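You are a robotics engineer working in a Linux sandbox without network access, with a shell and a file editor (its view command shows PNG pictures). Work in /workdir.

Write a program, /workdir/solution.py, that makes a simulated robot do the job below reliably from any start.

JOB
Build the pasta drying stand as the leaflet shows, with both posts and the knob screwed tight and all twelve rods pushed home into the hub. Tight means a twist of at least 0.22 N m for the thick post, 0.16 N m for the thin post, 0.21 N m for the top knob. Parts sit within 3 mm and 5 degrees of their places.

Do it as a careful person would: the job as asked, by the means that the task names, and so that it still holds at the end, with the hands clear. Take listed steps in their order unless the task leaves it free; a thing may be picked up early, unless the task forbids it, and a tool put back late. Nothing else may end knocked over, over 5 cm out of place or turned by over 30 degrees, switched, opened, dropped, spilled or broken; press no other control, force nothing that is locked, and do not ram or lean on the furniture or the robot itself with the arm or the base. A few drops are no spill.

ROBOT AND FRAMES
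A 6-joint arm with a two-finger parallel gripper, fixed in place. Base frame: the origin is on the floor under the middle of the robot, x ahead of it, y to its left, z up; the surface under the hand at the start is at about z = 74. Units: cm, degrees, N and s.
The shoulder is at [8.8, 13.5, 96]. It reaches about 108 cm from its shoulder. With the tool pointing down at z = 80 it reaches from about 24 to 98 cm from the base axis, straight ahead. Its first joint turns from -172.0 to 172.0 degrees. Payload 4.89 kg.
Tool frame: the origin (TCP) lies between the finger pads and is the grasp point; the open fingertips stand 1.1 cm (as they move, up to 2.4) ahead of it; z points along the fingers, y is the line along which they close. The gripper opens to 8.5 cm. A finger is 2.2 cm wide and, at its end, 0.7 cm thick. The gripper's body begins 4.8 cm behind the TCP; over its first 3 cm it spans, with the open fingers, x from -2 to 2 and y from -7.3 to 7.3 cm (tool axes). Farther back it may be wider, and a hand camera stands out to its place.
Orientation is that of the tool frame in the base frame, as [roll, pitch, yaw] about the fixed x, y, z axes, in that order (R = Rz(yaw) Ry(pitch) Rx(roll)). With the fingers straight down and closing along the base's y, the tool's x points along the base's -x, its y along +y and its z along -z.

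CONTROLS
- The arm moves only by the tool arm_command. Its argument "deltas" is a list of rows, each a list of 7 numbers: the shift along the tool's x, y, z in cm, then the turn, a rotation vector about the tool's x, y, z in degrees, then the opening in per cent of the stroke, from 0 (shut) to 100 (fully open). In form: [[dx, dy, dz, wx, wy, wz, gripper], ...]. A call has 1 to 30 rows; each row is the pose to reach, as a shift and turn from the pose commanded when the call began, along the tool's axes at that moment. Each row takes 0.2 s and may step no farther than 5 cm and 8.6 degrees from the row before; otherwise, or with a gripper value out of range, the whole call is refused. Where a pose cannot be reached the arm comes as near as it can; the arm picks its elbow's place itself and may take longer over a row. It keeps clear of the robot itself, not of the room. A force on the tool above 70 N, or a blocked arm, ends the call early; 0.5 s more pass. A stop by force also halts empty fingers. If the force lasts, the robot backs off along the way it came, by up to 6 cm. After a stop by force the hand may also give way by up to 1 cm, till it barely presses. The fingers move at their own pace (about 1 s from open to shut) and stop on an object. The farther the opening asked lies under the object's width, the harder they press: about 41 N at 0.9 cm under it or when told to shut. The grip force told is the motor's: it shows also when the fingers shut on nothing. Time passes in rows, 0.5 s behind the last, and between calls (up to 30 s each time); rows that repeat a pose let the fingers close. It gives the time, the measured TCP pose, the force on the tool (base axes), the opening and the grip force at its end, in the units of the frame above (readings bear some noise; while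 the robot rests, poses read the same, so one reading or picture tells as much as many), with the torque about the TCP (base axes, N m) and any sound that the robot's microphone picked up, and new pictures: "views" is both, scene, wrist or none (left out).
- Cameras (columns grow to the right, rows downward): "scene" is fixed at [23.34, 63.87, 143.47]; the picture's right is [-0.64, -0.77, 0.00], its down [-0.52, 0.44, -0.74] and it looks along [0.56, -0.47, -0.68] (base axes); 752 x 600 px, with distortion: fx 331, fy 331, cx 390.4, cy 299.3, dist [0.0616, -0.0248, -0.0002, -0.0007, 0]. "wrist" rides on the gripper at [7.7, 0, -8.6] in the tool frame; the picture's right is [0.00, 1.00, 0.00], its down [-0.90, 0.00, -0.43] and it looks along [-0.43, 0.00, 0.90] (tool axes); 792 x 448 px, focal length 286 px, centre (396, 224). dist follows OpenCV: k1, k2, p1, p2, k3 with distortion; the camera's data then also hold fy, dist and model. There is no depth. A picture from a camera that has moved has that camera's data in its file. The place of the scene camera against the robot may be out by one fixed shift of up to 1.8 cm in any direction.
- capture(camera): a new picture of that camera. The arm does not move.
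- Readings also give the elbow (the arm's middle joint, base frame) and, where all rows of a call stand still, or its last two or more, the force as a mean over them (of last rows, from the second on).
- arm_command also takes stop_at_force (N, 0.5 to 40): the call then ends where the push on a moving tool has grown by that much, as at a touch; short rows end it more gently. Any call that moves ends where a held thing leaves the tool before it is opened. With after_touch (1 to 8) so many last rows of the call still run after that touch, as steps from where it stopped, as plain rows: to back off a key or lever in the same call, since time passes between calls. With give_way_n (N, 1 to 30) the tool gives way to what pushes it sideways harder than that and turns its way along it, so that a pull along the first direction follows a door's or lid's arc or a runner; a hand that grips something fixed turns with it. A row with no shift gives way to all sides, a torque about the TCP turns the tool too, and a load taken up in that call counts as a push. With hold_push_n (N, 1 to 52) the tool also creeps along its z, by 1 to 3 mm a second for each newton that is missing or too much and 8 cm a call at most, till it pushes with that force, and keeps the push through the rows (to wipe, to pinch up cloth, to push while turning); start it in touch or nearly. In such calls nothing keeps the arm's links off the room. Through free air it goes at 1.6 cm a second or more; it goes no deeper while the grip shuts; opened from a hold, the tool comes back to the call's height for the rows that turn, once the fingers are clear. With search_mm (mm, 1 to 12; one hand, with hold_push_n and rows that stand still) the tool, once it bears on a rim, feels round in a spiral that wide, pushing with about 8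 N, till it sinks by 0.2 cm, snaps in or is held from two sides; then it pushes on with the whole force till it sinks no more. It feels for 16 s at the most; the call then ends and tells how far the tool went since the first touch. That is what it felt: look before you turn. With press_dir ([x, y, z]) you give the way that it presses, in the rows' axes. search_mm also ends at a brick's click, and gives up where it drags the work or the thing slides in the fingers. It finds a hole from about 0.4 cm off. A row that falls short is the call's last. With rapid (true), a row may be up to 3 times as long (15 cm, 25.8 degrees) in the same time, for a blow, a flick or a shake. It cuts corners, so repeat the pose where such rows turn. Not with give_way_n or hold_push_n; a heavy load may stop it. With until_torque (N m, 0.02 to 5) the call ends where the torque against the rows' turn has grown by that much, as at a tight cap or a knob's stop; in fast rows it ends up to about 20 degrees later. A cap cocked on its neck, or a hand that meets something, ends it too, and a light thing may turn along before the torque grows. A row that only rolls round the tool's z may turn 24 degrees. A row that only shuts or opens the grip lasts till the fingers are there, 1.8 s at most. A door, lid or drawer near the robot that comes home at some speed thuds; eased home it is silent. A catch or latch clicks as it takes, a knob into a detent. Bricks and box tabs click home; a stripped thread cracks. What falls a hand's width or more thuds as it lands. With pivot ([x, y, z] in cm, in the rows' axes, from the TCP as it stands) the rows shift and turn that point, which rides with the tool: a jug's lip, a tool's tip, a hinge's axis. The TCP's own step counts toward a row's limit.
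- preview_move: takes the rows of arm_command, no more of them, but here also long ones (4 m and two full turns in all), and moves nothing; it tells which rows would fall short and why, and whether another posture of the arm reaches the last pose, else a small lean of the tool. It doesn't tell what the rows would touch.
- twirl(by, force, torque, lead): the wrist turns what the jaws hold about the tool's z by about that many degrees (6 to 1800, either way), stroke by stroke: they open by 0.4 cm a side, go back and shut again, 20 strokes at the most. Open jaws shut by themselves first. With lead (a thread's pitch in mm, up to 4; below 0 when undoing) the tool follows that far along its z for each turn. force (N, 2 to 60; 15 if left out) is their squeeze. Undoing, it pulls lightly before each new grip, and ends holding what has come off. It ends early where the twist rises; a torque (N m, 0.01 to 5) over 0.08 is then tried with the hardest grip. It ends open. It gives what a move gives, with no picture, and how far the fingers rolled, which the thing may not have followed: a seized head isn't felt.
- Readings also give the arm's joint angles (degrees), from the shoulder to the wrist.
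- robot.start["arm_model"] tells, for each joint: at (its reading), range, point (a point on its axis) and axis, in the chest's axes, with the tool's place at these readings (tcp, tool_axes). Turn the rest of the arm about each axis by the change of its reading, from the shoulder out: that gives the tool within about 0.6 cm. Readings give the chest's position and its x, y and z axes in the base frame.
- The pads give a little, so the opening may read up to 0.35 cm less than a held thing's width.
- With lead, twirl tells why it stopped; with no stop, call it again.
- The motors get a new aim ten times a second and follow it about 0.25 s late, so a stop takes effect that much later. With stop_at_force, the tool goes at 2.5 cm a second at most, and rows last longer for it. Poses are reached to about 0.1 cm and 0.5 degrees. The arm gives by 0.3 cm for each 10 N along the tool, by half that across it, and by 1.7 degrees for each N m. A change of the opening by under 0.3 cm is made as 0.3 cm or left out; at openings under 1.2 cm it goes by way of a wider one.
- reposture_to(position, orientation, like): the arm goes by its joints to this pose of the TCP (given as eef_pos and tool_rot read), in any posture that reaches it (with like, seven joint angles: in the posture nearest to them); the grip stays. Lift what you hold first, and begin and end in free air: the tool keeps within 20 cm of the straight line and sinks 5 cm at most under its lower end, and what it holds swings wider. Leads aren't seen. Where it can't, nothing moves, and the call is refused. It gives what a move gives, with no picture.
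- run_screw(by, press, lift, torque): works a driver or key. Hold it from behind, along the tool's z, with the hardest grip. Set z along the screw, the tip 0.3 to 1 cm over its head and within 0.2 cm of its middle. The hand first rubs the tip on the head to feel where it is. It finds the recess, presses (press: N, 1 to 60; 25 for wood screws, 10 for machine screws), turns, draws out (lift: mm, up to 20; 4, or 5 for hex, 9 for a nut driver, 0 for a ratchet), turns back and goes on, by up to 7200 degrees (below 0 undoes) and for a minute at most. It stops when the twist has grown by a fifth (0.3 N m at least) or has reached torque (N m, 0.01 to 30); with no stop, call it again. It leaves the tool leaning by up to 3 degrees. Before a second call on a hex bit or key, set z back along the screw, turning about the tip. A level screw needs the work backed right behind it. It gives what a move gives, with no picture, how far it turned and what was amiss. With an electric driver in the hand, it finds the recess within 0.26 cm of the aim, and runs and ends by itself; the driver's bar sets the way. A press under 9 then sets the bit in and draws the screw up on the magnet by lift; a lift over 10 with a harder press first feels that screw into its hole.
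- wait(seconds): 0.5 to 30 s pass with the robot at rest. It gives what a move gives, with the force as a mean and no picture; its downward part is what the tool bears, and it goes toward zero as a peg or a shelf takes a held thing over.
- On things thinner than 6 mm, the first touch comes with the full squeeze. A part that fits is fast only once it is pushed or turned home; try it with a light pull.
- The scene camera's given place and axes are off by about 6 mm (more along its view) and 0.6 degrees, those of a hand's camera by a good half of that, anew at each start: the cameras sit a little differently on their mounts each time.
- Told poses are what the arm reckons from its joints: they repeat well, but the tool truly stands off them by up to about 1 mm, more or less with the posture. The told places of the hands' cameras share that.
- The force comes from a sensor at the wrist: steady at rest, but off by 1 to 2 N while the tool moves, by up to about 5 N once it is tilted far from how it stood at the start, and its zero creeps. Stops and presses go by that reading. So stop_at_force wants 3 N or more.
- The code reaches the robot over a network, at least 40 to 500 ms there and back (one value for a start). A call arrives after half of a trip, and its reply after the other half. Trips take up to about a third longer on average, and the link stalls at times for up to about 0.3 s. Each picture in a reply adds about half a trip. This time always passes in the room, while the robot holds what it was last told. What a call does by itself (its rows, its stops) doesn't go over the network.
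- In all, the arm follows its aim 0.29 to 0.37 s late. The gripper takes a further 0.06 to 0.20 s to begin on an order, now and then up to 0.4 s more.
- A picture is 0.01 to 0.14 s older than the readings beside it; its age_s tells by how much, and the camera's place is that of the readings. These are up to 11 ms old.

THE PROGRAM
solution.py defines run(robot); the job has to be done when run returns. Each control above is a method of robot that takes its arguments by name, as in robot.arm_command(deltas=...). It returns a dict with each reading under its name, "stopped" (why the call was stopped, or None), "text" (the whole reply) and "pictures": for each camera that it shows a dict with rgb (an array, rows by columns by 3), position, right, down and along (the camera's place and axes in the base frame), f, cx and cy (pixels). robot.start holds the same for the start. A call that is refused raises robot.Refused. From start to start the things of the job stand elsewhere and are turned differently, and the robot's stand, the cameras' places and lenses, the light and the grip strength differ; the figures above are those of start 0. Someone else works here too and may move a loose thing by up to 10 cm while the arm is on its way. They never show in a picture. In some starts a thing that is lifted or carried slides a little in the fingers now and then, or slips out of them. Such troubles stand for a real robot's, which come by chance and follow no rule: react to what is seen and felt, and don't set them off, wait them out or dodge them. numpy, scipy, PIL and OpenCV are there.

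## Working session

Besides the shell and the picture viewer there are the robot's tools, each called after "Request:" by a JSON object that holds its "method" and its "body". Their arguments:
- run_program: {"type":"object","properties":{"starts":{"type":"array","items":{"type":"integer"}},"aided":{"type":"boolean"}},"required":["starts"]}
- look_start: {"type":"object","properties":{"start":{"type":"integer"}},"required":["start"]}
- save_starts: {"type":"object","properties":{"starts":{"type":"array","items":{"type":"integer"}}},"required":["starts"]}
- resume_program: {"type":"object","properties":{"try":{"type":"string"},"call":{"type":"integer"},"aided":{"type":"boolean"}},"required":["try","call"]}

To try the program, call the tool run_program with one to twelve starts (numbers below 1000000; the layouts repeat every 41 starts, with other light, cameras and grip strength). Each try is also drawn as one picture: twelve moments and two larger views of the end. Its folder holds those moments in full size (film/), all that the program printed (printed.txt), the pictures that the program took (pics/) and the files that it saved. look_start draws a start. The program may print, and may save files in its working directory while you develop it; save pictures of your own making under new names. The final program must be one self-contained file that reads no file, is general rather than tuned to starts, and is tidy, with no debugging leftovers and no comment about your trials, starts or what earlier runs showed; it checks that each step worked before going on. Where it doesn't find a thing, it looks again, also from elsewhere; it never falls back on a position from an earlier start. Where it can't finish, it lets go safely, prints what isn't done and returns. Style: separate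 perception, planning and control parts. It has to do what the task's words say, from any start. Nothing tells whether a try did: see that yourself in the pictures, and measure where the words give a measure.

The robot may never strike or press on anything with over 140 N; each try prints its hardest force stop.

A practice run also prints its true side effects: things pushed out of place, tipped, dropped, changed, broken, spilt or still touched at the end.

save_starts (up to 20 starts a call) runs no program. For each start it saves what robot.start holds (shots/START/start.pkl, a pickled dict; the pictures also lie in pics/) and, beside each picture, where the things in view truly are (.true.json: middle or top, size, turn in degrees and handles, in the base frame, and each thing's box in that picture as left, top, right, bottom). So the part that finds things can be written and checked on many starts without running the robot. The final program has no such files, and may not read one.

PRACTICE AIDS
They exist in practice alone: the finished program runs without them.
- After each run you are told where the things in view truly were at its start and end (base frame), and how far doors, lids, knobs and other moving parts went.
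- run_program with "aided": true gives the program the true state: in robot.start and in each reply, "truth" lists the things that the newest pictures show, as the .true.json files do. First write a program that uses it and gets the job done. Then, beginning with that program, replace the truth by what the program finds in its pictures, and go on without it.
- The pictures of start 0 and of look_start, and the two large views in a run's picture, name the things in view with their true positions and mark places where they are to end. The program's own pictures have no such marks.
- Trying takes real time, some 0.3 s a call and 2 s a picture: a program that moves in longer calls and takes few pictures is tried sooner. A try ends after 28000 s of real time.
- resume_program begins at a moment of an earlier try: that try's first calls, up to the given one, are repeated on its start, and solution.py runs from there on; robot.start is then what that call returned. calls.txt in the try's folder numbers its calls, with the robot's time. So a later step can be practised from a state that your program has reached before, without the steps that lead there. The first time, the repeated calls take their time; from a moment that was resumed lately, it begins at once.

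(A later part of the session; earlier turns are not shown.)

```bash
cd /workdir; cat src/00_head.py src/10_parts.py; cat src/20_perception.py | head -420
```

```text
"""Builds the pasta drying stand with one arm and its wrist camera.

Sections: geometry, parts, perception, planning, control, job.
Units are cm, degrees, N and N m; places are in the robot's base frame.
"""
from copy import copy
from dataclasses import dataclass, replace
from functools import partial
from itertools import product

import cv2
import numpy as np
from scipy.ndimage import gaussian_filter1d, map_coordinates
from scipy.spatial import KDTree
from scipy.spatial.transform import Rotation

# =============================================================================
# Geometry
# =============================================================================

X, Y, Z = np.eye(3)
norm = np.linalg.norm


def unit(v):
    return v / np.maximum(norm(v, axis=-1, keepdims=True), 1e-9)


def dot(a, b):
    return np.sum(a * b, axis=-1)


def flat(v):
    """The horizontal part of a vector."""
    return v * [1, 1, 0]


def heading(degrees):
    """Horizontal unit vectors at the given azimuths."""
    a = np.radians(degrees)
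    return np.stack([np.cos(a), np.sin(a), np.zeros_like(a)], axis=-1)


def azimuth(v):
    return np.degrees(np.arctan2(v[..., 1], v[..., 0]))


def wrap(degrees):
    return (degrees + 180) % 360 - 180


def angle(a, b):
    return np.degrees(np.arccos(np.clip(dot(unit(a), unit(b)), -1, 1)))


def turn(vector):
    """Rotation matrix of a rotation vector in degrees."""
    return Rotation.from_rotvec(np.asarray(vector, float), degrees=True).as_matrix()


def turn_vector(matrix):
    return Rotation.from_matrix(matrix).as_rotvec(degrees=True)


def swing(a, b):
    """The smallest rotation that takes direction a to direction b."""
    return turn(unit(np.cross(a, b)) * angle(a, b))


def across(axis):
    """Two unit vectors at right angles to an axis and to each other."""
    u = unit(np.cross(axis, np.where(abs(axis[..., 2:]) < 0.9, Z, X)))
    return u, np.cross(axis, u)


@dataclass(frozen=True, eq=False)
class Pose:
    p: np.ndarray
    R: np.ndarray

    def __matmul__(self, other):
        return Pose(self.world(other.p), self.R @ other.R)

    def world(self, points):
        return points @ self.R.T + self.p

    def local(self, points):
        return (points - self.p) @ self.R

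    def inverse(self):
        return Pose(-self.p @ self.R, self.R.T)

    def shifted(self, by):
        return Pose(self.p + by, self.R)


def small_motion(x):
    """The pose of a shift and a rotation vector."""
    return Pose(x[:3], turn(x[3:]))


def pointing_down(yaw, lean=0.0):
    """Tool orientation whose -x heads along yaw, the fingers leaning that way by lean."""
    return turn(Z * yaw) @ turn(-Y * lean) @ np.diag([-1.0, 1.0, -1.0])


@dataclass(frozen=True, eq=False)
class Solid:
    """A box, or a cylinder about its own z, given by its middle and half sizes."""
    pose: Pose
    half: np.ndarray
    round: bool = False
    bore: float = 0.0     # the inner radius of a ring, or half the gap along x between two slabs

    def coordinates(self, points):
        """The x, y and z of points in the solid's frame, along the first axis."""
        return np.tensordot(self.pose.R, points - self.pose.p, (0, -1))

    def distance(self, points):
        x, y, z = abs(self.coordinates(points))
        spans = (np.sqrt(x * x + y * y), z) if self.round else (x, y, z)
        q = np.array([span - half for span, half in zip(spans, self.half[-len(spans):])])
        if self.bore:
            q[0] = np.maximum(q[0], self.bore - spans[0])
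        return np.sqrt(np.sum(np.maximum(q, 0) ** 2, axis=0)) + np.minimum(q.max(axis=0), 0)

    def hides(self, eye, points):
        """Whether the line of sight from the eye to each of a list of points passes through the solid."""
        start, half = self.coordinates(eye)[:, None], self.half[:, None] - 0.04
        way = self.coordinates(points) - start + 1e-9
        middle, span = -start / way, abs(half / way)
        enter, leave = (middle - span).max(axis=0), (middle + span).min(axis=0)
        if self.round:
            a, b = way[0] ** 2 + way[1] ** 2, way[0] * start[0] + way[1] * start[1]
            root = np.sqrt(np.maximum(b * b - a * (start[0] ** 2 + start[1] ** 2 - half[0] ** 2), 0))
            enter, leave = np.maximum(enter, (-b - root) / a), np.minimum(leave, (root - b) / a)
        return np.maximum(enter, 0) < np.minimum(leave, 1)


def box(frame, x, y, z):
    """A box spanning the given ranges in a frame."""
    spans = np.array([x, y, z], float)
    return Solid(Pose(frame.world(spans.mean(axis=1)), frame.R), abs(np.diff(spans)[:, 0]) / 2)


def upright(place, yaw=0.0):
    return Pose(np.asarray(place, float), turn(Z * yaw))


# =============================================================================
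# Parts
# =============================================================================

TABLE = 74.0
TABLE_SIZE = (72.0, 130.0)
STUD_RADIUS = 0.4
PITCH = 0.125
RODS = 12


@dataclass(frozen=True, eq=False)
class Part:
    """A turned part. Heights count from its bottom face along its axis."""
    name: str
    colour: str
    lumps: tuple          # convex profiles of (height, radius), the main body first
    seat: float = 0.0     # where the next part rests on it
    stud: float = 0.0     # where its stud ends
    hole: tuple = ()      # (height, radius) of a bore seen from above
    twist: float = 0.0    # the torque at which it counts as tight
    thread: float = 0.0   # how far it sinks as it is screwed down
    count: int = 1

    @property
    def length(self):
        return self.lumps[0][-1][0]

    @property
    def radius(self):
        return max(r for _, r in self.lumps[0])

    def rise(self, axis):
        """How high the main body's middle is over its lowest point, with the axis in a given direction."""
        return self.radius * norm(flat(axis)) + self.length / 2 * abs(axis[2])


FOOT = Part("marble foot", "white", (((0, 9.5), (2.0, 9.5), (2.2, 9.3)),), seat=2.2, stud=4.4)
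DISH = Part("flour dish", "blue", (((0, 6.95), (2.4, 7.47)),), seat=0.4, hole=(0.4, 0.46))
THICK = Part("thick post", "walnut", (((0, 1.8), (9.0, 1.8)),), seat=9.0, stud=10.8, twist=0.22, thread=0.5)
THIN = Part("thin post", "wood", (((0, 1.4), (8.5, 1.4)),), seat=8.5, stud=14.7, twist=0.16, thread=0.5)
HUB = Part("rod hub", "wood", (((0, 4.93), (2.4, 4.93)), ((2.4, 2.0), (3.6, 2.0))),
           seat=3.6, hole=(3.6, 0.45))
COLLAR = Part("brass collar", "brass", (((0, 1.4), (1.0, 1.4)),), seat=1.0)
KNOB = Part("top knob", "red", (((0, 1.57), (2.4, 1.63), (2.75, 1.53), (3.05, 1.22), (3.3, 0.7), (3.4, 0.1)),),
            twist=0.21, thread=0.75)
ROD = Part("drying rod", "beige", (((0, 0.5), (15.0, 0.5)),), count=RODS)
STACK = (FOOT, DISH, THICK, THIN, HUB, COLLAR, KNOB)

DISH_SLOPE = 12.5        # of its wall, from upright
DISH_INSIDE = 6.6        # its inner radius
ROD_FACET = 22.5         # a rod that is rolled by other than whole facets settles askew in its hole
REST_HEIGHT = 2.1        # a rod's axis over the table while it lies in its rest
REST_DEPTH = 1.5         # and over the rest's bottom
REST_RAILS = (4.4, 5.6)  # the rails' inner and outer faces from the rest's middle
HOLE_HEIGHT = 1.2        # the hub's side holes over its bottom face
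HOLE_BOTTOM = 2.6        # their inner ends from the hub's axis
HOLE_RADIUS = 0.57
HOLE_DEPTH = HUB.radius - HOLE_BOTTOM
STROKE = 8.5             # the gripper's full opening
PADS = Pose(Z * 1.3, np.eye(3))     # where the pads bear on a part, in the tool frame
LEAFLET_WIDTH, LEAFLET_SLANT, LEAFLET_LEAN, LEAFLET_DEPTH = 42.0, 30.6, 30.0, 19.3


def level(part):
    """The height of a part's bottom face in the finished stand."""
    return TABLE + sum(p.seat for p in STACK[:STACK.index(part)])


def stud_end(part):
    """The height of the stud's end over which a part goes."""
    return max(level(below) + below.stud for below in STACK[:STACK.index(part)])


@dataclass(frozen=True, eq=False)
class Thing:
    """A part at a place: the middle of its bottom face and the direction of its axis."""
    part: Part
    base: np.ndarray
    axis: np.ndarray

    @staticmethod
    def about(part, centre, axis):
        return Thing(part, centre - axis * part.length / 2, axis)

    @property
    def centre(self):
        return self.at(self.part.length / 2)

    @property
    def frame(self):
        return Pose(self.base, np.column_stack([*across(self.axis), self.axis]))

    @property
    def lying(self):
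        return self.part is ROD or abs(self.axis[2]) < 0.6

    @property
    def cradled(self):
        """Whether this is a rod that lies level in the notches of a rest."""
        return self.part is ROD and all(abs(self.at(h)[2] - TABLE - REST_HEIGHT) < 0.25 for h in (0, ROD.length))

    @property
    def overturned(self):
        return self.part is HUB and self.axis[2] < 0

    def at(self, height):
        return self.base + self.axis * height

    def moved(self, pose):
        return Thing(self.part, pose.world(self.base), pose.R @ self.axis)

    def slid(self, by):
        return replace(self, base=self.at(by))

    def reversed(self):
        return Thing.about(self.part, self.centre, -self.axis)

    def apart(self, other):
        """The greater of the distances between the two things' ends."""
        return max(norm(self.at(h) - other.at(h)) for h in (0, self.part.length))

    def shell(self):
        """Points spread over the surface."""
        circle = heading(np.arange(0, 360, 15 if self.part.radius > 3 else 60))
        return np.vstack([s.pose.world(circle * s.half[0] + Z * h) for s in self.solids()
                          for h in np.linspace(-s.half[2], s.half[2], int(s.half[2]) + 2)])

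    def solids(self):
        spans = [(lump[0][0], lump[-1][0], max(r for _, r in lump)) for lump in self.part.lumps]
        if self.part.stud:
            spans.append((self.part.length, self.part.stud, STUD_RADIUS))
        R = self.frame.R
        return [Solid(Pose(self.at((low + high) / 2), R), np.array([r, r, (high - low) / 2]), True)
                for low, high, r in spans]


def solids_of(things):
    return [solid for thing in things for solid in thing.solids()]


def obstacles_of(things):
    """The solids of things, with the dish's inside left free."""
    return [replace(solid, bore=DISH_INSIDE * (thing.part is DISH)) for thing in things for solid in thing.solids()]


def fingertip(opening):
    """How far the fingertips stand ahead of the TCP."""
    return 2.4 - 1.3 * (opening / STROKE) ** 2.5


def finger_boxes(opening):
    """Spans (x, y, z) in the tool frame of the pads, the fingers' backs and their links."""
    y, tip = opening / 2, fingertip(opening)
    side = [((-1.12, 1.12), (y, y + 0.75), (tip - 3.9, tip)),
            ((-1.12, 1.12), (y + 0.6, y + 1.5), (tip - 5.0, tip - 1.9)),
            ((-1.6, 1.6), (y + 0.1, min(y + 4.7, 7.3)), (tip - 8.5, tip - 4.6))]
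    return side + [(x, (-far, -near), z) for x, (near, far), z in side]


def leaflet_solids(frame):
    """The sheet and its back leg; the frame lies on the sheet's lower edge, x pointing back."""
    width = (-LEAFLET_WIDTH / 2, LEAFLET_WIDTH / 2)
    sheet = frame @ Pose(np.zeros(3), turn(Y * LEAFLET_LEAN))
    ridge = frame.local(sheet.world(Z * LEAFLET_SLANT))
    return [box(sheet, (0, 3), width, (0, LEAFLET_SLANT - 0.5)),
            box(frame, (ridge[0] - 0.5, LEAFLET_DEPTH), width, (0, ridge[2]))]


# =============================================================================
# Perception
# =============================================================================

# Takes log RGB to tones: log brightness, log red/green and log blue/green.
MIX = np.array([[1 / 3, 1, 0], [1 / 3, -1, -1], [1 / 3, 0, 1]], np.float32)
# Mean and spread of each colour's tones, against those of the table top.
COLOURS = {
    "table": ((-0.10, 0.00, 0.00), (0.22, 0.03, 0.04)),
    "white": ((0.45, 0.035, -0.01), (0.16, 0.03, 0.04)),
    "dark": ((-1.00, 0.04, -0.02), (0.30, 0.06, 0.06)),
    "tile": ((0.00, 0.26, -0.11), (0.30, 0.05, 0.04)),
    "blue": ((-0.30, -0.27, 0.44), (0.35, 0.10, 0.13)),
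    "red": ((-0.35, 0.80, -0.07), (0.40, 0.20, 0.08)),
    "brass": ((-0.30, 0.26, -0.62), (0.50, 0.08, 0.15)),
    "wood": ((-0.35, 0.32, -0.32), (0.35, 0.06, 0.08)),
    "beige": ((0.18, 0.16, -0.23), (0.24, 0.035, 0.055)),
}
# The thick post's dark wood takes in the other browns, as its sheen and shade do.
WALNUT = ((-0.85, 0.32, -0.17), (0.45, 0.08, 0.13))

# How far a thing may be from where it is expected: shifts in cm, then turns in degrees.
ON_TABLE = np.array([3, 3, 0.02, 0.1, 0.1, 20])
ON_STUD = np.array([0.3, 0.3, 0.5, 0.3, 0.3, 0.3])
ANYHOW = np.array([3, 3, 1, 10, 10, 20])
IN_HOLE = np.array([0.1, 0.1, 1, 3, 3, 0.1])
IN_FINGERS = np.array([0.5, 0.03, 0.5, 0.3, 2, 0.3])
IN_PINCH = np.array([1, 0.3, 1, 3, 10, 5])
MOUNT_SLACK = np.array([0.4, 0.4, 0.6, 0.4, 0.4, 0.4])


def sample(image, pixels):
    return map_coordinates(image, [pixels[..., 1], pixels[..., 0]], np.float32, order=1, mode="nearest")


def tones_of(rgb):
    return np.log(rgb + 6) @ MIX


def colour_shares(tones):
    """For each colour, an image of the belief, from 0 to 255, that a pixel has it."""
    def weight(mean, spread):
        distance = (((tones - np.float32(mean)) / np.float32(spread)) ** 2).sum(axis=2)
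        return (1 + distance / 8) ** -5.5 / float(np.prod(spread))

    weights, walnut = {name: weight(*model) for name, model in COLOURS.items()}, weight(*WALNUT)
    total = sum(weights.values())
    shares = {name: w / total for name, w in weights.items()}
    shares["walnut"] = (walnut + weights["wood"] + weights["tile"]) / (walnut + total)
    return {name: (255 * share).astype(np.uint8) for name, share in shares.items()}


class Camera:
    """What all wrist pictures share: the mount's error and the light's colour on the table."""

    def __init__(self):
        self.error = np.zeros(6)
        self.tint = None

    def table_colour(self, tones):
        """The table's tone in one picture, taken from its smooth, grey areas."""
        smooth = cv2.GaussianBlur(tones[..., 0], (0, 0), 1.5)
        rough = cv2.blur(abs(cv2.Laplacian(smooth, -1)), (15, 15))
        calm = tones[:250:2, ::2][rough[:250:2, ::2] < 0.008]
        tint = np.zeros(2) if self.tint is None else self.tint
        grey = calm
        for width in (0.2, 0.08, 0.04) if self.tint is None else (0.04,):
            near = calm[abs(calm[:, 1:] - tint).max(axis=1) < width]
            if len(near) > 500:
                grey, tint = near, np.median(near[:, 1:], axis=0)
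        if len(grey) == 0:
            grey = tones.reshape(-1, 3)
        return np.array([np.percentile(grey[:, 0], 45), *(tint if self.tint is None else self.tint)])


class View:
    """One wrist picture, with where it was taken from."""

    def __init__(self, picture, tool, opening, camera):
        self.camera, self.tool = camera, tool
        self.told = Pose(np.array(picture["position"], float),
                         np.column_stack([picture[k] for k in ("right", "down", "along")]))
< truncated lines 401-446 >
...p.zeros((len(ticks),) * 2)], axis=-1).reshape(-1, 3)
    return flat(middle) + Z * TABLE + offsets[norm(offsets, axis=1) <= reach]


def colour_seen(views, colour, points, solids=()):
    """The mean belief in a colour at points, over the views that see them; 0 if none does."""
    total, count = np.zeros((2, *points.shape[:-1]))
    for view in views:
        seen = view.sees(points, solids)
        total += seen * view.colour_at(colour, points)
        count += seen
    return total / np.maximum(count, 1)


def contrast(views, colour, probes, solids):
    """How much more of a colour each candidate has just inside its outline than just outside."""
    total = weight = 0
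    for view in views:
        inner, outer = probes(view.pose.p)
        seen = view.sees(inner, solids) & view.sees(outer, solids)
        gain = seen * (view.colour_at(colour, inner) - view.colour_at(colour, outer))
        trust = seen.mean(axis=-1) ** 3
        total = total + trust * gain.sum(axis=-1) / np.maximum(seen.sum(axis=-1), 1)
        weight = weight + trust
    return total / np.maximum(weight, 0.5)


def cylinder_outline(eye, centres, axes, length, radius, sides):
    """Points round the outlines of many cylinders as seen from an eye."""
    sight = centres - eye
    side = unit(np.cross(axes, sight))
    front = np.cross(side, axes) * -np.sign(dot(axes, sight) + 1e-9)[:, None]
    arc = np.radians([30, 70, 110, 150])
    flank = np.linspace(-0.8, 0.8, sides)
    around = np.concatenate([arc, -arc, np.zeros(sides), np.full(sides, np.pi)])[:, None]
    along = np.concatenate([np.ones(4), -np.ones(4), flank, flank])[:, None]
    return (centres[:, None] + axes[:, None] * along * length / 2
            + radius * (side[:, None] * np.cos(around) + front[:, None] * np.sin(around)))


def likeness(views, part, centres, axes, solids=()):
    """How well the pictures show the part at each of many places."""
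    gap, sides = np.clip(0.25 * part.radius, 0.3, 0.8), int(part.length / 2) + 1

    def probes(some, eye):
        return [cylinder_outline(eye, centres[some], axes[some], part.length + 2 * grow, part.radius + grow, sides)
                for grow in (-gap, gap)]

    batches = [slice(i, i + 2000) for i in range(0, len(centres), 2000)]
    return np.concatenate([[], *(contrast(views, part.colour, partial(probes, some), solids) for some in batches)])


def candidates(views, part, area, floor=0.0, tilt=0, solids=(), most=1):
    """The likeliest places of a part that rests at a height over the area, its axis tilted so far from upright."""
    ways = heading(np.arange(0, 360, 30 if tilt else 360)) * np.sin(np.radians(tilt)) + Z * np.cos(np.radians(tilt))
    centres = area + Z * (floor + part.rise(ways[0]))
    probes = heading(np.arange(0, 360, 90)) * 0.85 * part.radius if part.radius > 6 else np.zeros((1, 3))
    centres = centres[colour_seen(views, part.colour, centres[:, None] + probes, solids).mean(axis=1) > 0.3]
    if tilt == 90:
        centres, axes = lines_through(centres, part)
    else:
        centres, axes = np.repeat(centres, len(ways), axis=0), np.tile(ways, (len(centres), 1))
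        for share in (0.4, -0.4) if part.radius < 6 else ():
            keep = colour_seen(views, part.colour, centres + share * part.length * axes, solids) > 0.3
            centres, axes = centres[keep], axes[keep]
    scores, found = likeness(views, part, centres, axes, solids), []
    while len(found) < most and np.any(scores > 0.35):
        best = scores.argmax()
        found.append(Thing.about(part, centres[best], axes[best]))
        scores[found[-1].solids()[0].distance(centres) < 0.4] = 0
    return found


def lines_through(spots, part):
    """The middles and directions of level lines, as long as a part, that run through the spots."""
    tree, ways = KDTree(spots), heading(np.arange(0, 180, min(15, 50 * part.radius / part.length)))
    centres, axes = np.repeat(spots, len(ways), axis=0), np.tile(ways, (len(spots), 1))
    gaps = np.zeros(len(centres))
    for share in (0.42, -0.42, 0.14, -0.14, 0.28, -0.28, 0.35, -0.35):
        gaps += tree.query(centres + share * part.length * axes, distance_upper_bound=0.4)[0] > 0.4
        centres, axes, gaps = centres[gaps < 2], axes[gaps < 2], gaps[gaps < 2]
    return centres, axes


def find_table(views, near):
    """The frame in the middle of the table top, x pointing away from the robot."""
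    ticks = np.arange(-130, 131.0)
    cells = np.stack([*np.meshgrid(ticks, ticks, indexing="ij"), np.zeros((len(ticks),) * 2)], axis=-1)
    middle = flat(near) + Z * TABLE
    top = colour_seen(views, "table", cells + middle).astype(np.float32)
    size, best = np.array(TABLE_SIZE[::-1], int), (-np.inf, None)
    for yaw in azimuth(near) + np.arange(-80, 80, 1.0):
        turned = sample(top, (cells @ turn(Z * yaw).T)[..., 1::-1] - ticks[0])
        inner, whole, outer = (cv2.boxFilter(turned, -1, tuple(map(int, size + grow)), normalize=False)
                               for grow in (-5, 1, 7))
        score = (whole - inner) - (outer - whole)
        cell = np.unravel_index(score.argmax(), score.shape)
        best = max(best, (score[cell], upright(upright(middle, yaw).world(cells[cell]), yaw)), key=lambda b: b[0])
    return best[1]


def find_leaflet(views, area):
    """The frame on the leaflet's lower edge, or None."""
    slope = np.array([np.sin(np.radians(LEAFLET_LEAN)), 0, np.cos(np.radians(LEAFLET_LEAN))])
    spots = area[colour_seen(views, "white", area + Z * 0.5) > 0.3]
    yaws = np.arange(0, 360, 2.0)
    spots, backs = np.repeat(spots, len(yaws), axis=0), np.tile(heading(yaws), (len(spots), 1))

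    def on_sheet(sideways, up):
        return (spots[:, None] + np.cross(Z, backs)[:, None] * np.array(sideways)[:, None]
                + (backs * slope[0] + Z * slope[2])[:, None] * np.array(up)[:, None])

    for sideways, up, colour in ((19, 0.8, "white"), (-19, 0.8, "white"), (0, -2.5, "table")):
        keep = colour_seen(views, colour, on_sheet([sideways], [up])[:, 0]) > 0.3
        spots, backs = spots[keep], backs[keep]
    if len(spots) == 0:
        return None
    edge, rise = np.linspace(-19, 19, 9), np.linspace(2, LEAFLET_SLANT - 3, 6)

    def border(grow):
        flank = np.full(6, LEAFLET_WIDTH / 2 + grow)
        return on_sheet([*edge, *flank, *-flank], [*np.full(9, -grow), *rise, *rise])

    scores = contrast(views, "white", lambda eye: (border(-0.6), border(0.8)), ())
    best = scores.argmax()
    return upright(spots[best], azimuth(backs[best])) if scores[best] > 0.4 else None


# ---- measuring things by their edges ----------------------------------------

def outline(view, thing):
    """Points on a thing's visible outline and bore, with their outward normals in the picture."""
    frame, solids, pieces = thing.frame, thing.solids(), []
    circle = heading(np.arange(0, 360, 7.5))
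    for i, lump in enumerate(thing.part.lumps):
        rings = np.vstack([circle * r + Z * h for h, r in lump])
        pieces.append((rings, 1, solids[:i] + solids[i + 1:len(thing.part.lumps)]))
    if thing.part.hole:
        height, radius = thing.part.hole
        pieces.append((circle * radius + Z * height * (frame.local(view.pose.p)[2] > 0), -1, []))
    points, normals = [np.zeros((0, 3))], [np.zeros((0, 2))]
    for rings, outward, own in pieces:
        rings = frame.world(rings)
        rings = rings[view.pose.local(rings)[:, 2] > 1]
        if len(rings) < 3:
            continue
        pixels = view.project(rings)
        hull = cv2.convexHull(pixels.astype(np.float32), returnPoints=False)[:, 0]
        hull = np.append(hull, hull[0])
        steps = np.diff(pixels[hull], axis=0)
        run = np.append(0, np.cumsum(norm(steps, axis=1)))
        marks = np.linspace(0, run[-1], int(np.clip(run[-1] / 3, 12, 150)), endpoint=False)
        spots = np.column_stack([np.interp(marks, run, c) for c in rings[hull].T])
        along = unit(steps[np.searchsorted(run, marks, "right") - 1])
        seen = view.sees(spots, own)
        points.append(spots[seen])
        normals.append(outward * along[seen, ::-1] * [1, -1])
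    return np.vstack(points), np.vstack(normals)


@dataclass
class Edges:
    """Where a picture shows edges near a thing's outline."""
    points: np.ndarray     # on the outline
    slopes: np.ndarray     # pixels along the normal for each cm that a point moves
    offsets: np.ndarray    # pixels from the outline to the edge
    weights: np.ndarray

    def rows(self, frame):
        """How the outline's offsets change with a small motion in a frame."""
        twist = np.radians(np.cross(self.points - frame.p, self.slopes))
        return np.hstack([self.slopes @ frame.R, twist @ frame.R])

    @property
    def met(self):
        """Which points of the outline lie on an edge of the right colour."""
        return (abs(self.offsets) < np.maximum(1.2, 0.09 * norm(self.slopes, axis=1))) & (self.weights > 0.25)

    def support(self):
        return self.met.sum() / max(len(self.met), 12)


def find_edges(view, thing, reach, solids=()):
    """Looks across the outline, up to reach cm to either side, for the part's edge."""
    points, normals = outline(view, thing)
    seen = view.sees(points, solids)
    points, normals = points[seen], normals[seen]
    pose, pixels = view.pose, view.project(points)
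    scale = view.focal / pose.local(points)[:, 2:]
    slopes = scale * np.column_stack([normals, -dot(normals, pixels - view.middle) / view.focal]) @ pose.R.T
    width = np.maximum(reach * scale, 2.0)
    span = np.ceil(width.max(initial=0)) + 4
    steps = np.arange(-span, span + 0.25, 0.5)
    lines = pixels[:, None] + normals[:, None] * steps[:, None]
    change = 2 * norm(gaussian_filter1d(view.signal_at(lines), 1.4, axis=1, order=1), axis=-1)
    own = gaussian_filter1d(sample(view.shares[thing.part.colour], lines) / 255, 1.5, axis=1)
    inside, outside = np.roll(own, 5, axis=1), np.roll(own, -5, axis=1)
    merit = np.minimum(change / 0.05, 1) * (0.4 * inside + 0.6 * np.maximum(inside - outside, 0) + 0.05)
    peaks = (change >= np.roll(change, 1, axis=1)) & (change > np.roll(change, -1, axis=1))
    merit *= peaks & (abs(steps) <= width)
    best = np.argmax(merit * np.sqrt(change) * (1 - 0.4 * (steps / width) ** 2), axis=1)
    i, best = np.arange(len(best)), np.clip(best, 1, len(steps) - 2)
    before, peak, after = (change[i, best + k] for k in (-1, 0, 1))
    shift = 0.5 * (after - before) / np.maximum(2 * peak - before - after, 1e-9)
    return Edges(points, slopes, steps[best] + 0.5 * np.clip(shift, -1, 1), merit[i, best])


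def agreement(view, thing, solids=()):
    """A thing's support if each way that its outline faces counts alike, a rod's ends as much as its sides."""
    edges = find_edges(view, thing, 0.15, solids)
    ways = unit(edges.slopes)
    shares = 1 / np.maximum((ways @ ways.T > 0.85).sum(axis=1), 5)
    return shares @ edges.met / max(shares.sum(), 1)


def robust_step(rows, offsets, weights, x, slack):
    """A least-squares step that discounts stray edges and keeps x within its slack."""
    step = np.zeros(len(x))
    for scale in (8, 4, 2, 1, 0.7, 0.5, 0.5):
        w = weights / (1 + ((offsets - rows @ step) / scale) ** 2) / 2
        step = np.linalg.solve((rows.T * w) @ rows + np.diag(slack ** -2.0),
                               (rows.T * w) @ offsets - x / slack ** 2)
    return step


def fit(views, thing, slack, solids=(), frame=None, reach=0.8):
    """Moves a thing, within its slack in a frame, onto the pictures' edges. Gives its support too."""
    frame = frame or upright(thing.centre)
    x = np.zeros(6)
    for narrowing in (1, 0.5, 0.25, 0.15, 0.15):
        moved = thing.moved(frame @ small_motion(x) @ frame.inverse())
        found = [find_edges(view, moved, reach * narrowing, solids) for view in views]
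        edges = Edges(*(np.concatenate(c) for c in zip(*(vars(e).values() for e in found))))
        pivot = frame.shifted(frame.R @ x[:3])
        x = x + robust_step(edges.rows(pivot), edges.offsets, edges.weights, x, slack)
    return thing.moved(frame @ small_motion(x) @ frame.inverse()), edges.support()


def fit_loose(view, guess, solids):
    """Fits a part that rests on or over the table, if it lies also farther along its axis. Gives its support too."""
    fits = [fit([view], guess.slid(by), ON_TABLE, solids) for by in ((0, 1.2, -1.2) if guess.lying else (0,))]
    return max(fits, key=lambda f: agreement(view, f[0], solids))


def fit_mounted(views, place, solids):
    """Fits a part on its stud or in its hole, where it may stand out a little. Gives its support too."""
    slack, frame = IN_HOLE if place.part is ROD else ON_STUD, place.slid(HOLE_DEPTH / 2).frame
    fits = [fit(views, place.slid(by), slack, solids, frame, 0.6) for by in (0, 0.8, 1.6)]
    return max(fits, key=lambda f: f[1])


def calibrate(camera, views, things, solids=()):
    """Finds the camera mount's error from upright things seen in several views; refines them too."""
    slack = np.concatenate([MOUNT_SLACK, np.full(2 * len(things), 5.0)])
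    for reach in (1.5, 0.8, 0.4, 0.2, 0.15):
        rows, offsets, weights = [], [], []
        for view, (i, thing) in product(views, enumerate(things)):
            edges = find_edges(view, thing, reach, solids)
            block = np.zeros((len(edges.offsets), len(slack)))
            block[:, :6] = -edges.rows(view.pose)
            block[:, 6 + 2 * i:8 + 2 * i] = edges.slopes[:, :2]
            rows.append(block)
            offsets.append(edges.offsets)
            weights.append(edges.weights)
        x = np.concatenate([camera.error, np.zeros(2 * len(things))])
        step = robust_step(np.vstack(rows), np.concatenate(offsets), np.concatenate(weights), x, slack)
        camera.error = camera.error + step[:6]
        things = [replace(t, base=t.base + [*d, 0]) for t, d in zip(things, step[6:].reshape(-1, 2))]
    return things


def stud_contrast(views, thing, solids=()):
    """How strongly something stands out where the thing's stud should be."""
    spots = thing.base + thing.axis * np.linspace(thing.part.length + 0.3, thing.part.stud - 0.2, 8)[:, None]
    side, strengths = across(thing.axis)[0], [0.0]
    for view in views:
        seen = spots[view.sees(spots, [*solids, thing.solids()[0]])]
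        lines = view.signal_at(view.project(seen[:, None] + side * np.arange(-0.7, 0.8, 0.1)[:, None]))[..., 0]
        strengths.extend(abs(np.diff(lines, 2)).sum(axis=1))
    return np.mean(strengths)


def right_way_round(views, thing, solids=()):
    """Tells the top end of a lying part from its bottom."""
    both = (thing, thing.reversed())
    if thing.part.stud:
        return max(both, key=lambda t: stud_contrast(views, t, solids))
    if thing.part is KNOB:
        return max((fit(views, t, ON_TABLE, solids, reach=0.5) for t in both), key=lambda f: f[1])[0]
    return thing


def fit_fallen(views, guess, solids):
```

```bash
cd /workdir; sed -n 420,520p src/20_perception.py; cat src/40_control.py
```

```text
def fit_fallen(views, guess, solids):
    """Fits a part that may have come to rest tilted or overturned.

    Gives its support too, less some doubt: more for a small part, whose tilt hardly shows.
    """
    leans = Z * np.array([[-0.45], [-0.2], [0.2], [0.45]]) if guess.lying else 0.55 * heading(np.arange(0, 360, 60))
    best = fit(views, guess, ANYHOW, solids)
    for lean in leans if best[1] < 0.7 else ():
        tilted = Thing.about(guess.part, guess.centre, unit(guess.axis + lean))
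        best = max(best, fit(views, tilted, ANYHOW, solids, reach=1.2), key=lambda f: f[1])
    thing, support = best
    if thing.part is HUB:
        overturned, other = fit(views, thing.reversed(), ANYHOW, solids)
        thing, support = (overturned, other) if other > support + 0.14 else best
    return thing, support - (0.25 if thing.part in (COLLAR, KNOB) else 0.06)


def credible(views, thing, solids):
    """Whether a fitted thing clears the table and, if it is as thin as a rod, stands out by its colour too."""
    if thing.centre[2] - thing.part.rise(thing.axis) < TABLE - 0.3:
        return False
    return thing.part is not ROD or likeness(views, ROD, thing.centre[None], thing.axis[None], solids)[0] > 0.5


def find_parts(views, part, area, solids, most, floors, fallen=False):
    """Looks for loose parts that rest on floors at some heights over the table."""
    tilts = [0] * (part is not ROD) + [90] * (part.radius < 2) + [20, 45] * (fallen and part in (THICK, THIN))
    guesses = [guess for floor, tilt in product(floors, tilts)
               for guess in candidates(views, part, area, floor, tilt, solids, most + 1)]
    fits = [fit(views, guess, ON_TABLE, solids) for guess in guesses if guess.lying or guess.axis[2] > 0.99]
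    fits += [fit_fallen(views, guess, solids) for guess in guesses if fallen]
    found = []
    for thing, support in sorted(fits, key=lambda f: -f[1]):
        new = all(other.solids()[0].distance(thing.centre) > 0.4 for other in found)
        if support > 0.55 and new and credible(views, thing, solids):
            found.append(right_way_round(views, thing, solids) if thing.lying else thing)
    return found[:most]


def hole_phase(views, hub, solids=()):
    """The azimuth of one of the hub's side holes, from the dark spots round its rim; or None."""
    angles, wave = np.arange(0, 360, 0.5), 0
    ways = heading(angles)
    for view in views:
        spots = hub.base + ways * HUB.radius + Z * (HOLE_HEIGHT + np.array([-0.25, 0, 0.25]))[:, None, None]
        tone = view.brightness_at(spots).mean(axis=0)
        tone = tone - gaussian_filter1d(tone, 30, mode="wrap")
        aside = wrap(angles - azimuth(view.pose.p - hub.base))
        window = np.cos(np.radians(2 * aside)) ** 2 * (abs(aside) < 45) * view.sees(spots[1], solids)
        wave -= np.sum(window * tone * np.exp(1j * np.radians(RODS * angles))) / max(window.sum(), 30)
    return np.degrees(np.angle(wave)) / RODS if abs(wave) > 0.1 * len(views) else None


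def hole_offset(view, mouth, out):
    """How far to the left of its expected place a hole in the hub's rim is seen; or None."""
    plane = np.array([np.cross(Z, out), Z])
    shifts = np.array(list(product(np.arange(-1.2, 1.21, 0.02), np.arange(-0.3, 0.31, 0.05))))
    rays = heading(np.linspace(-10, 190, 15))[:, :2] @ plane
    inner, outer = (view.brightness_at(mouth + (shifts @ plane)[:, None] + rays * radius)
                    for radius in (HOLE_RADIUS - 0.07, HOLE_RADIUS + 0.07))
    scores = np.sort(outer - inner, axis=1)[:, :10].mean(axis=1)
    facing = unit(view.pose.p - mouth) @ out > 0.4
    return shifts[scores.argmax(), 0] if facing and scores.max() > 0.25 else None


def fit_held(view, guess, slack=None):
    """Fits a held part, given and returned in the tool frame."""
    if slack is None:
        slack = IN_PINCH if guess.part is DISH or abs(guess.axis[1]) > 0.7 else IN_FINGERS
    return fit([view], guess.moved(view.tool), slack, frame=view.tool @ PADS, reach=0.6)[0].moved(view.tool.inverse())


def held_agreement(view, held):
    return agreement(view, held.moved(view.tool))


def between_pads(held):
    """Whether a part, given in the tool frame, reaches in between the finger pads."""
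    gap = np.array(list(product(np.linspace(-1.1, 1.1, 5), [0], np.linspace(-1, 2.3, 8))))
    return any(solid.distance(gap).min() < 0 for solid in held.solids())


def refit_held(view, before):
    """Finds a held part again, however it may have slid between the pads; or None."""
    steps = np.arange(-2, 2.1, 0.25)
    slides = [before.moved(view.tool @ PADS @ small_motion(np.array([x, 0, z, 0, tip, 0])) @ PADS.inverse())
              for x, z, tip in product(steps, steps, range(-40, 41, 5))]
    scores = likeness([view], before.part, *np.array([(t.centre, t.axis) for t in slides]).swapaxes(0, 1))
    near, far = fit_held(view, before), fit_held(view, slides[scores.argmax()].moved(view.tool.inverse()))
    seems = far if between_pads(far) and held_agreement(view, far) > held_agreement(view, near) + 0.15 else near
    if held_agreement(view, seems) < 0.35:
        return None
    eye, ends = view.tool.local(view.pose.p), [(before.at(h), seems.at(h)) for h in (0, seems.part.length)]
    return seems if any(norm(np.cross(unit(a - eye), b - a)) > 0.12 for a, b in ends) else before


# =============================================================================
# Control
# =============================================================================

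GIVE = 0.012             # cm that the arm gives sideways for each newton
SCATTER = np.array([0.15, 0.15, 0.15, 0.5, 0.5, 0.5])     # how closely the tool reaches a commanded pose


class Mishap(Exception):
    """A step did not go as planned; it may be tried again."""


class Arm:
    """Moves the tool through poses in the base frame and keeps the newest readings."""

    def __init__(self, robot, camera):
        self.robot, self.camera = robot, camera
        self.reply = robot.start
        self.aim = self.pose       # the commanded pose, from which rows count
        self.opening = STROKE

    @property
    def pose(self):
        turns = Rotation.from_euler("xyz", self.reply["tool_rot"], degrees=True).as_matrix()
        return Pose(np.array(self.reply["eef_pos"], float), turns)

    @property
    def width(self):
        return self.reply["grip_width"]

    @property
    def squeeze(self):
        return self.reply["grasp_force"]

    @property
    def roll(self):
        return self.reply["joint angles"][-1]

    @property
    def force(self):
        return np.array(self.reply["force"], float)

    @property
    def twist(self):
        return self.reply["torque"][2]

    @property
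    def leant(self):
        """Whether a link of the arm touched something in the last move."""
        return "leant" in self.reply["text"]

    def send(self, rows, **options):
        """Runs rows of shift and turn at the present opening. Tells whether they ran to their end."""
        deltas = [[*map(float, row), 100 * min(self.opening, STROKE) / STROKE] for row in rows]
        try:
            self.reply = self.robot.arm_command(deltas=deltas, views="none", **options)
        except self.robot.Refused as refusal:
            raise Mishap(f"a move was refused: {refusal}") from refusal
        self.aim = self.aim @ small_motion(np.array(rows[-1], float))
        if self.reply["stopped"] or norm(self.aim.p - self.pose.p) > 0.7:
            self.aim = self.pose
        return not self.reply["stopped"]

    def follow(self, poses, **options):
        for i in range(0, len(poses), 30):
            steps = [self.aim.inverse() @ pose for pose in poses[i:i + 30]]
            if not self.send([[*step.p, *turn_vector(step.R)] for step in steps], **options):
                return False
        return True

    def travel(self, corners, step=4.5):
        """Goes through free air by straight legs, and keeps the reckoned aim from drifting."""
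        poses = []
        for start, goal in zip([self.aim, *corners], corners):
            poses += between(start, goal, step) + [goal]
        if not self.follow(poses):
            raise Mishap(f"a move was stopped: {self.reply['stopped']}")
        miss = self.aim.inverse() @ self.pose
        miss = np.append(miss.p, turn_vector(miss.R))
        self.aim = self.aim @ small_motion(miss - 0.65 * np.clip(miss, -SCATTER, SCATTER))

    def feel(self, legs, force, **options):
        """Creeps through (pose, cm a row) legs. Tells whether a touch ended the move."""
        poses, start = [], self.aim
        for goal, step in legs:
            poses += between(start, goal, step, 2)
            start = goal
        return not self.follow(poses, stop_at_force=force, **options)

    def ease(self, direction, distance, step, force):
        """Creeps along a direction, giving way to what pushes from the side."""
        self.feel([(self.aim.shifted(direction * distance), step)], force, give_way_n=1)
        self.aim = self.pose

    def bear(self, direction, unloaded, force):
        """Goes on in tiny steps, for a few millimetres at most. Tells whether it came to push with the force."""
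        for _ in range(8):
            if (unloaded - self.force) @ direction > force:
                return True
            self.follow([self.aim.shifted(direction * 0.05)] * 3)
        return False

    def search(self, direction, push):
        """Feels round for a hole while pressing along a direction."""
        way = [float(c) for c in direction @ self.aim.R]
        self.send(np.zeros((3, 6)), hold_push_n=push, search_mm=5, press_dir=way)
        self.aim = self.pose

    def give_way(self, unloaded):
        """Follows the side push of a gripped thing that stands fast, till it has all but gone."""
        for _ in range(4):
            push = flat(self.force - unloaded)
            if norm(push) < 2:
                break
            self.follow([self.aim.shifted(GIVE * push)] * 2)

    def grip(self, opening):
        self.opening = max(opening, 0.0)
        self.send(np.zeros((2, 6)))

    def look(self):
        picture = self.robot.capture(camera="wrist")["pictures"]["wrist"]
        return View(picture, self.pose, self.width, self.camera)

    def roll_to(self, roll, place):
        """Rolls the empty hand about its own axis and centres it on a place."""
        by = roll - self.roll
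        turns = np.linspace(0, by, int(abs(by) / 23.5) + 2)
        if not self.send([[*self.aim.local(place), 0, 0, a] for a in turns]):
            raise Mishap(f"the hand could not turn back: {self.reply['stopped']}")

    def spin(self, degrees, torque):
        """Turns a held screw in. Tells whether it began to resist."""
        turns = np.linspace(0, degrees, int(degrees / 23) + 2)
        return not self.send([[0, 0, PITCH * a / 360, 0, 0, a] for a in turns], until_torque=torque)

    def wrench(self, degrees):
        """Turns a held screw on slowly and gives the torque with which it resists."""
        self.send([[0, 0, 0, 0, 0, a] for a in np.arange(2, degrees + 1, 2)])
        return self.twist
```

```bash
cd /workdir; sed -n 1,400p src/50_job.py
```

```text
# =============================================================================
# Job
# =============================================================================

ATTEMPTS = 6
ROD_NUDGES = ((0, 0), (0, 0.15), (0, -0.15), (0.2, 0), (-0.2, 0))     # sideways and up


class Stuck(Exception):
    """The job cannot be finished."""


class Scene:
    """What is known of the table and the things on it."""

    def __init__(self):
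        self.fixed = list(BODY)
        self.rests = []
        self.table = None
        self.loose = []
        self.foot = None
        self.built = [FOOT]
        self.tight = set()
        self.phase = None      # the azimuth of the hub's first hole
        self.filled = set()

    def set_table(self, table):
        self.table = table
        deep, wide = np.array(TABLE_SIZE) / 2
        self.fixed.append(box(table, (deep, deep + 50), (-wide - 100, wide + 100), (-TABLE, 150)))

    def add(self, thing):
        self.loose.append(thing)
        if thing.cradled:
            cradle = upright(thing.centre, azimuth(thing.axis))
            self.rests.append(box(cradle, (-REST_RAILS[1], REST_RAILS[1]), (-2.7, 2.7), (-REST_HEIGHT, 0.1)))

    def forget(self, thing):
        self.loose = [other for other in self.loose if other is not thing]

    def take_off(self, part):
        self.built.remove(part)
        self.tight.discard(part)

    def all(self, part):
        return [thing for thing in self.loose if thing.part is part]

    def neighbours(self, thing):
        """The loose parts of the stack that lie close to a thing, the nearest first."""
        gaps = {other: norm(other.centre - thing.centre) for other in self.loose if other.part not in (thing.part, ROD)}
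        return sorted((other for other in gaps if gaps[other] < 15), key=gaps.get)

    def mounted(self, part):
        return Thing(part, flat(self.foot) + Z * level(part), Z)

    def rod_in(self, hole):
        out = heading(self.phase + hole * 360 / RODS)
        return Thing(ROD, self.mounted(HUB).at(HOLE_HEIGHT) + out * HOLE_BOTTOM, out)

    def stand(self):
        if self.foot is None:
            return []
        stack = [self.mounted(part).slid(0 if part in self.tight else part.thread) for part in self.built]
        return stack + [self.rod_in(hole) for hole in self.filled]

    def above(self, part):
        """The solids of the stand that come after a part."""
        return solids_of(self.stand()[STACK.index(part) + 1:])

    def in_rest(self, thing):
        return any(rest.distance(thing.centre) < 1 for rest in self.rests)

    def rails(self):
        return [replace(rest, bore=REST_RAILS[0]) for rest in self.rests]

    def furniture(self, thing):
        """The solids other than parts. For a thing that lies in a rest, only the rails count."""
        return self.fixed + (self.rails() if thing and self.in_rest(thing) else self.rests)

    def solids(self, but=None):
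        """All that stands in the way, but for a thing."""
        things = [thing for thing in self.loose if thing is not but] + self.stand()
        return self.furniture(but) + obstacles_of(things)

    def solids_for(self, thing):
        """The solids, but for a thing, as they will stand when its turn comes."""
        if thing.part is ROD:
            return self.solids(thing)
        count = STACK.index(thing.part)
        things = [other for other in self.loose if other.part not in STACK[:count + 1]]
        return self.furniture(thing) + obstacles_of(things + list(map(self.mounted, STACK[:count])))

    def explains(self, rod):
        """Whether what looks like a loose rod runs along a known rod or along a rest's rail."""
        spine = rod.at(np.linspace(0, ROD.length, 9)[:, None])
        doubles = [(other.solids(), 0.4) for other in self.all(ROD)]
        doubles += [(self.rod_in(hole).solids(), 1.5) for hole in self.filled]
        doubles += [(self.rails(), 0.4)] * bool(self.rests)
        return any(np.median(np.min([solid.distance(spine) for solid in solids], axis=0)) < gap
                   for solids, gap in doubles)

    def screens(self, part):
        """The things that can hide a part."""
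        return self.fixed + self.above(DISH) + solids_of(t for t in self.loose if t.part not in (part, ROD))

    def area(self, near=None, reach=80.0, rests=True, overhang=1.0):
        """Points on the table top, all over it or near a place, with or without those under the rod rests."""
        points = grid(self.table.p if near is None else near, reach, 0.5)
        points = points[from_edge(self.table, points) > -overhang]
        for rest in [] if rests else self.rests:
            points = points[rest.distance(points) > 0.1]
        return points

    def floors(self, near):
        """The heights over the table at which a part may have come to rest, anywhere or near a place."""
        heights = [0, REST_HEIGHT - ROD.radius]
        if near is not None and norm(flat(near - self.foot)) < 30:
            heights += [level(THICK) - TABLE, FOOT.seat + DISH.length]
            heights += [level(HUB) + HUB.length - TABLE] * (HUB in self.built)
            heights += [level(HUB) + HOLE_HEIGHT + ROD.radius - TABLE] * bool(self.filled)
        return heights

    def roomy_spots(self, but):
        return roomy_spots(self.area()[::7], self.table, self.solids(but))

    def missing(self):
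        """What is left to do, in words."""
        steps = [f"{part.name} not on" for part in STACK if part not in self.built]
        steps += [f"{part.name} not tight" for part in self.built if part.twist and part not in self.tight]
        return steps + [f"{RODS - len(self.filled)} rods not home"] * (len(self.filled) < RODS)


@dataclass
class Load:
    """A part in the hand, in the tool frame, as it was taken up and as it is now."""
    grasp: Grasp
    taken: Thing
    seemed: Thing        # how the camera alone placed it then
    agreement: float     # how well the picture bore it out then
    now: Thing


class Builder:
    def __init__(self, robot):
        self.camera = Camera()
        self.arm = Arm(robot, self.camera)
        self.scene = Scene()
        self.load = None
        self.hole = None     # the hole that is being filled
        self.failed = []     # tool poses at which a grasp has failed

    def target(self, part):
        return self.scene.rod_in(self.hole) if part is ROD else self.scene.mounted(part)

    # ---- getting about ------------------------------------------------------

    def go(self, goal, opening=None):
        """Takes the hand, and what it holds, to a pose by a free way. The fingers narrow first and widen last."""
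        arm, scene = self.arm, self.scene
        held = self.load and self.load.now
        corners = route(arm.aim, goal, arm.width, scene.solids(), scene.table, held)
        if corners is None:
            raise Mishap("there is no free way")
        arm.opening = min(arm.opening, opening or STROKE)
        arm.travel(corners, 3.5 if held else 4.5)
        if norm(arm.pose.p - goal.p) > 1.5:
            raise Mishap("the arm fell short")
        if opening and opening > arm.opening:
            arm.grip(opening)

    def draw_back(self):
        """Takes the open fingers straight off whatever is between them."""
        out = way_out(self.arm.aim, self.arm.width, self.scene.solids())
        if out:
            self.arm.travel([out], 2)

    def past_load(self, view):
        """The same picture, but known to be partly hidden by the held part."""
        view = copy(view)
        view.hand = view.hand + (self.load.now.moved(view.tool).solids() if self.load else [])
        return view

    def look_from(self, poses, most):
        """Pictures from some of the poses, skipping those that can't be reached."""
        views = []
        for pose in poses:
            try:
                self.go(pose, None if self.load else STROKE)
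            except Mishap:
                if self.load:
                    self.check_grip()
                continue
            views.append(self.past_load(self.arm.look()))
            if len(views) == most:
                break
        return views

    def look_over(self, place, sides, radius):
        """Pictures from high up, at some angles to either side of a place's bearing."""
        return self.look_from([overview(azimuth(place - BASE_AXIS) + side, radius) for side in sides], len(sides))

    def look_at(self, target, distance, most, leans=(0, 15, 30), apart=70, screens=()):
        """Pictures of a place from different sides."""
        poses = []
        for pose in viewpoints(target, distance, leans, self.scene.solids(), screens, self.load and self.load.now):
            if all(angle(flat(pose.R[:, 0]), flat(other.R[:, 0])) > apart for other in poses):
                poses.append(pose)
        return self.look_from(poses, most)

    def look_closely(self, target, distance, most, **options):
        views = self.look_at(target, distance, most, **options) or self.look_at(target, distance + 12, most)
        if not views:
            raise Mishap("no viewpoint can be reached")
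        return views

    # ---- finding things -----------------------------------------------------

    def survey(self):
        """Finds the table, the leaflet, the foot and the loose parts."""
        arm, scene = self.arm, self.scene
        start = arm.aim.p
        arm.travel([Pose(flat(start) + Z * max(start[2], TABLE + 40), arm.aim.R)])
        views = self.look_over(start, (0,), 55)
        self.camera.tint = views[0].table[1:]
        views += self.look_over(start, (25, -30), 55)
        middle = find_table(views, start).p
        views += self.look_over(middle, (-32, -5, 25), 44)
        scene.set_table(find_table(views, middle))
        views += self.look_over(scene.table.p, (-37, -14, 11, 33), 78)
        leaflet = find_leaflet(views, scene.area()[::4])
        if leaflet is None:
            views += self.look_over(scene.table.p, (40, 20, 0, -20, -40), 42)
            leaflet = find_leaflet(views, scene.area()[::2])
        if leaflet is None:
            raise Stuck("the leaflet was not found")
        scene.fixed += leaflet_solids(leaflet)
        views += self.locate_foot(views)
        for part in (ROD, *STACK[1:]):
            floors = scene.floors(None) if part is ROD else [0]
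            for thing in find_parts(views, part, scene.area(rests=False), scene.screens(part), part.count, floors):
                scene.add(thing)
        for part in (*STACK[1:], ROD):
            while len(scene.all(part)) < part.count:
                self.seek(part)

    def locate_foot(self, views):
        """Measures the foot, and the camera's mount by it, from close by. Gives those pictures."""
        scene = self.scene
        for _ in range(3):
            for foot in candidates(views, FOOT, scene.area()[::3], solids=scene.fixed, most=2):
                close = self.look_closely(foot.at(FOOT.length), 30, 3)
                for some in (close, close + views):
                    foot, = calibrate(self.camera, some, [foot], scene.fixed)
                if fit(close, foot, ON_TABLE, scene.fixed, reach=0.4)[1] > 0.5:
                    scene.foot = foot.base
                    return close
                self.camera.error = np.zeros(6)
            views = self.look_over(scene.table.p, (35, 10, -15, -40), 62)
        raise Stuck("the marble foot was not found")

    def seek(self, part, near=None):
        """Looks for a part that isn't where it was, first near a place, then all over the table."""
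        scene = self.scene
        rounds = [(lambda: self.look_at(flat(near) + Z * TABLE, 38, 3), near, 25)] * (near is not None)
        rounds += [(lambda: self.look_over(scene.table.p, (50, 20, -10, -40), 50), None, 80),
                   (lambda: self.look_over(scene.table.p, (-37, -14, 11, 33), 78), None, 80),
                   (lambda: self.look_at(scene.foot, 32, 4, leans=(35, 20)), scene.foot, 30)]
        views = []
        for look, middle, reach in rounds:
            views += look()
            for rough in self.strays(views, part, middle, reach):
                close = self.look_at(rough.centre, 30, 3, leans=(0, 20, 35), screens=scene.screens(part))
                for thing in self.strays(views + close, part, rough.centre, 6):
                    scene.add(thing)
                    return thing
        raise Stuck(f"the {part.name} was not found")

    def strays(self, views, part, near, reach):
        """Parts of a kind that the pictures show within reach of a place, and that are not known yet."""
        if not views:
            return []
        scene, most = self.scene, RODS + 2 if part is ROD else 1
        area = scene.area(near, reach, overhang=part.length / 2 + 1)
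        things = find_parts(views, part, area, scene.screens(part), most, scene.floors(near), fallen=True)
        return [thing for thing in things if not (part is ROD and scene.explains(thing))]

    def stand_in_place(self, view):
        """Whether a picture agrees with where the stand is taken to be."""
        scene = self.scene
        base = scene.mounted(DISH if DISH in scene.built else FOOT)
        screens = scene.fixed + scene.above(base.part)
        if len(find_edges(view, base, 0.1, screens).points) < 25:
            return True
        seen, support = fit([view], base, ON_TABLE, screens)
        return support > 0.35 and seen.apart(base) < 0.6

    def locate_stand(self):
        """Finds the stand again, in case it was moved."""
        scene = self.scene
        base = scene.mounted(DISH if DISH in scene.built else FOOT)
        views = self.look_closely(base.centre, 42, 3)
        seen, support = fit(views, base, ON_TABLE, scene.fixed + scene.above(base.part))
        if support < 0.4 or seen.apart(base) > 0.6:
            guesses = candidates(views, base.part, scene.area(base.base, 15), base.base[2] - TABLE, most=3)
            seen, support = max((fit(views, guess, ON_TABLE) for guess in guesses or [base]), key=lambda f: f[1])
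        if support < 0.4:
            raise Mishap("the stand is out of sight")
        if seen.apart(base) > 0.3:
            scene.foot = flat(seen.base) + Z * TABLE

    def measure_holes(self):
        scene = self.scene
        views = self.look_closely(scene.mounted(HUB).centre, 22, 2, leans=(30, 40), apart=30)
        hub, support = fit(views, scene.mounted(HUB), ON_TABLE, scene.above(HUB), reach=0.5)
        scene.phase = hole_phase(views, hub, scene.above(HUB))
        if scene.phase is None or support < 0.4:
            self.locate_stand()
            raise Mishap("the hub's holes cannot be made out")
        scene.foot = flat(hub.base) + Z * TABLE

    def inspect(self, place):
        """Looks for a part at its place in the stand. Gives it as it is seen, or None."""
        views = self.look_closely(place.centre, 18 + 1.5 * place.part.radius, 2, leans=(25, 35, 10), apart=30)
        seen, support = fit_mounted(views, place, self.scene.screens(ROD) if place.part is ROD else ())
        return seen if support > 0.45 else None

    def resight(self, thing, view, least):
        """Measures a loose thing anew. Gives None, and forgets it, if it has less support than the least."""
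        scene = self.scene
        seen, support = fit_loose(view, thing, scene.screens(thing.part))
        scene.forget(thing)
        if support < least:
            return None
        if seen.lying and seen.part.stud:
            seen = right_way_round([view], seen)
        scene.loose.append(seen)
        return seen

    # ---- taking and holding -------------------------------------------------

    def plan(self, thing, place=None):
        """A grasp with which a thing can be set into the stand or, if one is given, at a place on the table."""
        scene, target = self.scene, place or self.target(thing.part)
        return plan_transfer(thing, target, LIFT if place else lead_of(target), scene.solids(thing), self.failed)

    def take(self, thing, place=None):
        """Grips a thing in such a way that it can be set at its place."""
        arm, scene, part = self.arm, self.scene, thing.part
        for least in (0.55, 0.55, 0.45, 0.35, 0.35, 0.35):     # each search that finds it again adds to the trust
            grasp = self.plan(thing, place)
            if grasp is None:
                raise Mishap(f"the {part.name} is out of reach")
            self.go(backed_off(grasp.pose, STANDOFF), grasp.opening)
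            seen = self.resight(thing, arm.look(), least)
            if seen and seen.apart(thing) < 0.8:
                break
            thing = seen or self.seek(part, thing.centre)
        else:
            raise Mishap(f"the {part.name} does not stay put")
        grasp = grasp.carried_to(seen if seen.axis @ grasp.thing.axis > 0 else seen.reversed())
        arm.travel([backed_off(grasp.pose, STANDOFF - 2)])
        arm.feel([(backed_off(grasp.pose, 1), 0.5), (grasp.pose, 0.25)], 5)
        there, support = fit_loose(arm.look(), grasp.thing, scene.screens(part))
        scene.forget(seen)
        blocked = arm.leant or norm(arm.pose.p - grasp.pose.p) > 0.4
        if blocked or support < 0.3 or there.apart(grasp.thing) > 0.6:
            self.failed += [grasp.pose] * bool(blocked)
            arm.travel([backed_off(grasp.pose, STANDOFF)])
            self.seek(part, thing.centre)
            raise Mishap(f"the {part.name} is not between the fingers")
        arm.grip(0)
        if thing.overturned:
            arm.travel([arm.aim.shifted(LIFT)], 1)
        view = arm.look()
        if part is DISH or thing.overturned:
            taken = seemed = fit_held(view, grasp.held)
        else:
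            taken = fit([view], there, ON_TABLE, scene.screens(part), reach=0.4)[0].moved(view.tool.inverse())
            seemed = fit_held(view, taken)
        self.load = Load(grasp, taken, seemed, held_agreement(view, taken), taken)
        self.failed += [grasp.pose] * (not self.holds())
        self.check_grip()

    def pick(self, thing, place=None):
        self.take(thing, place)
        self.arm.travel([self.arm.aim.shifted(LIFT)], 1.5)

    def holds(self):
        return -0.45 < self.arm.width - self.load.grasp.width < 0.4 and self.arm.width > 0.2

    def check_grip(self):
        if not self.holds():
            raise Mishap(f"the {self.load.now.part.name} is not in the hand")

    def check_load(self, view):
        """Measures how the held part has slid in the fingers. Gives how far since the last look."""
        load, last = self.load, self.load.now
        self.check_grip()
        if held_agreement(view, last) > load.agreement - 0.15:
            return 0.0
```

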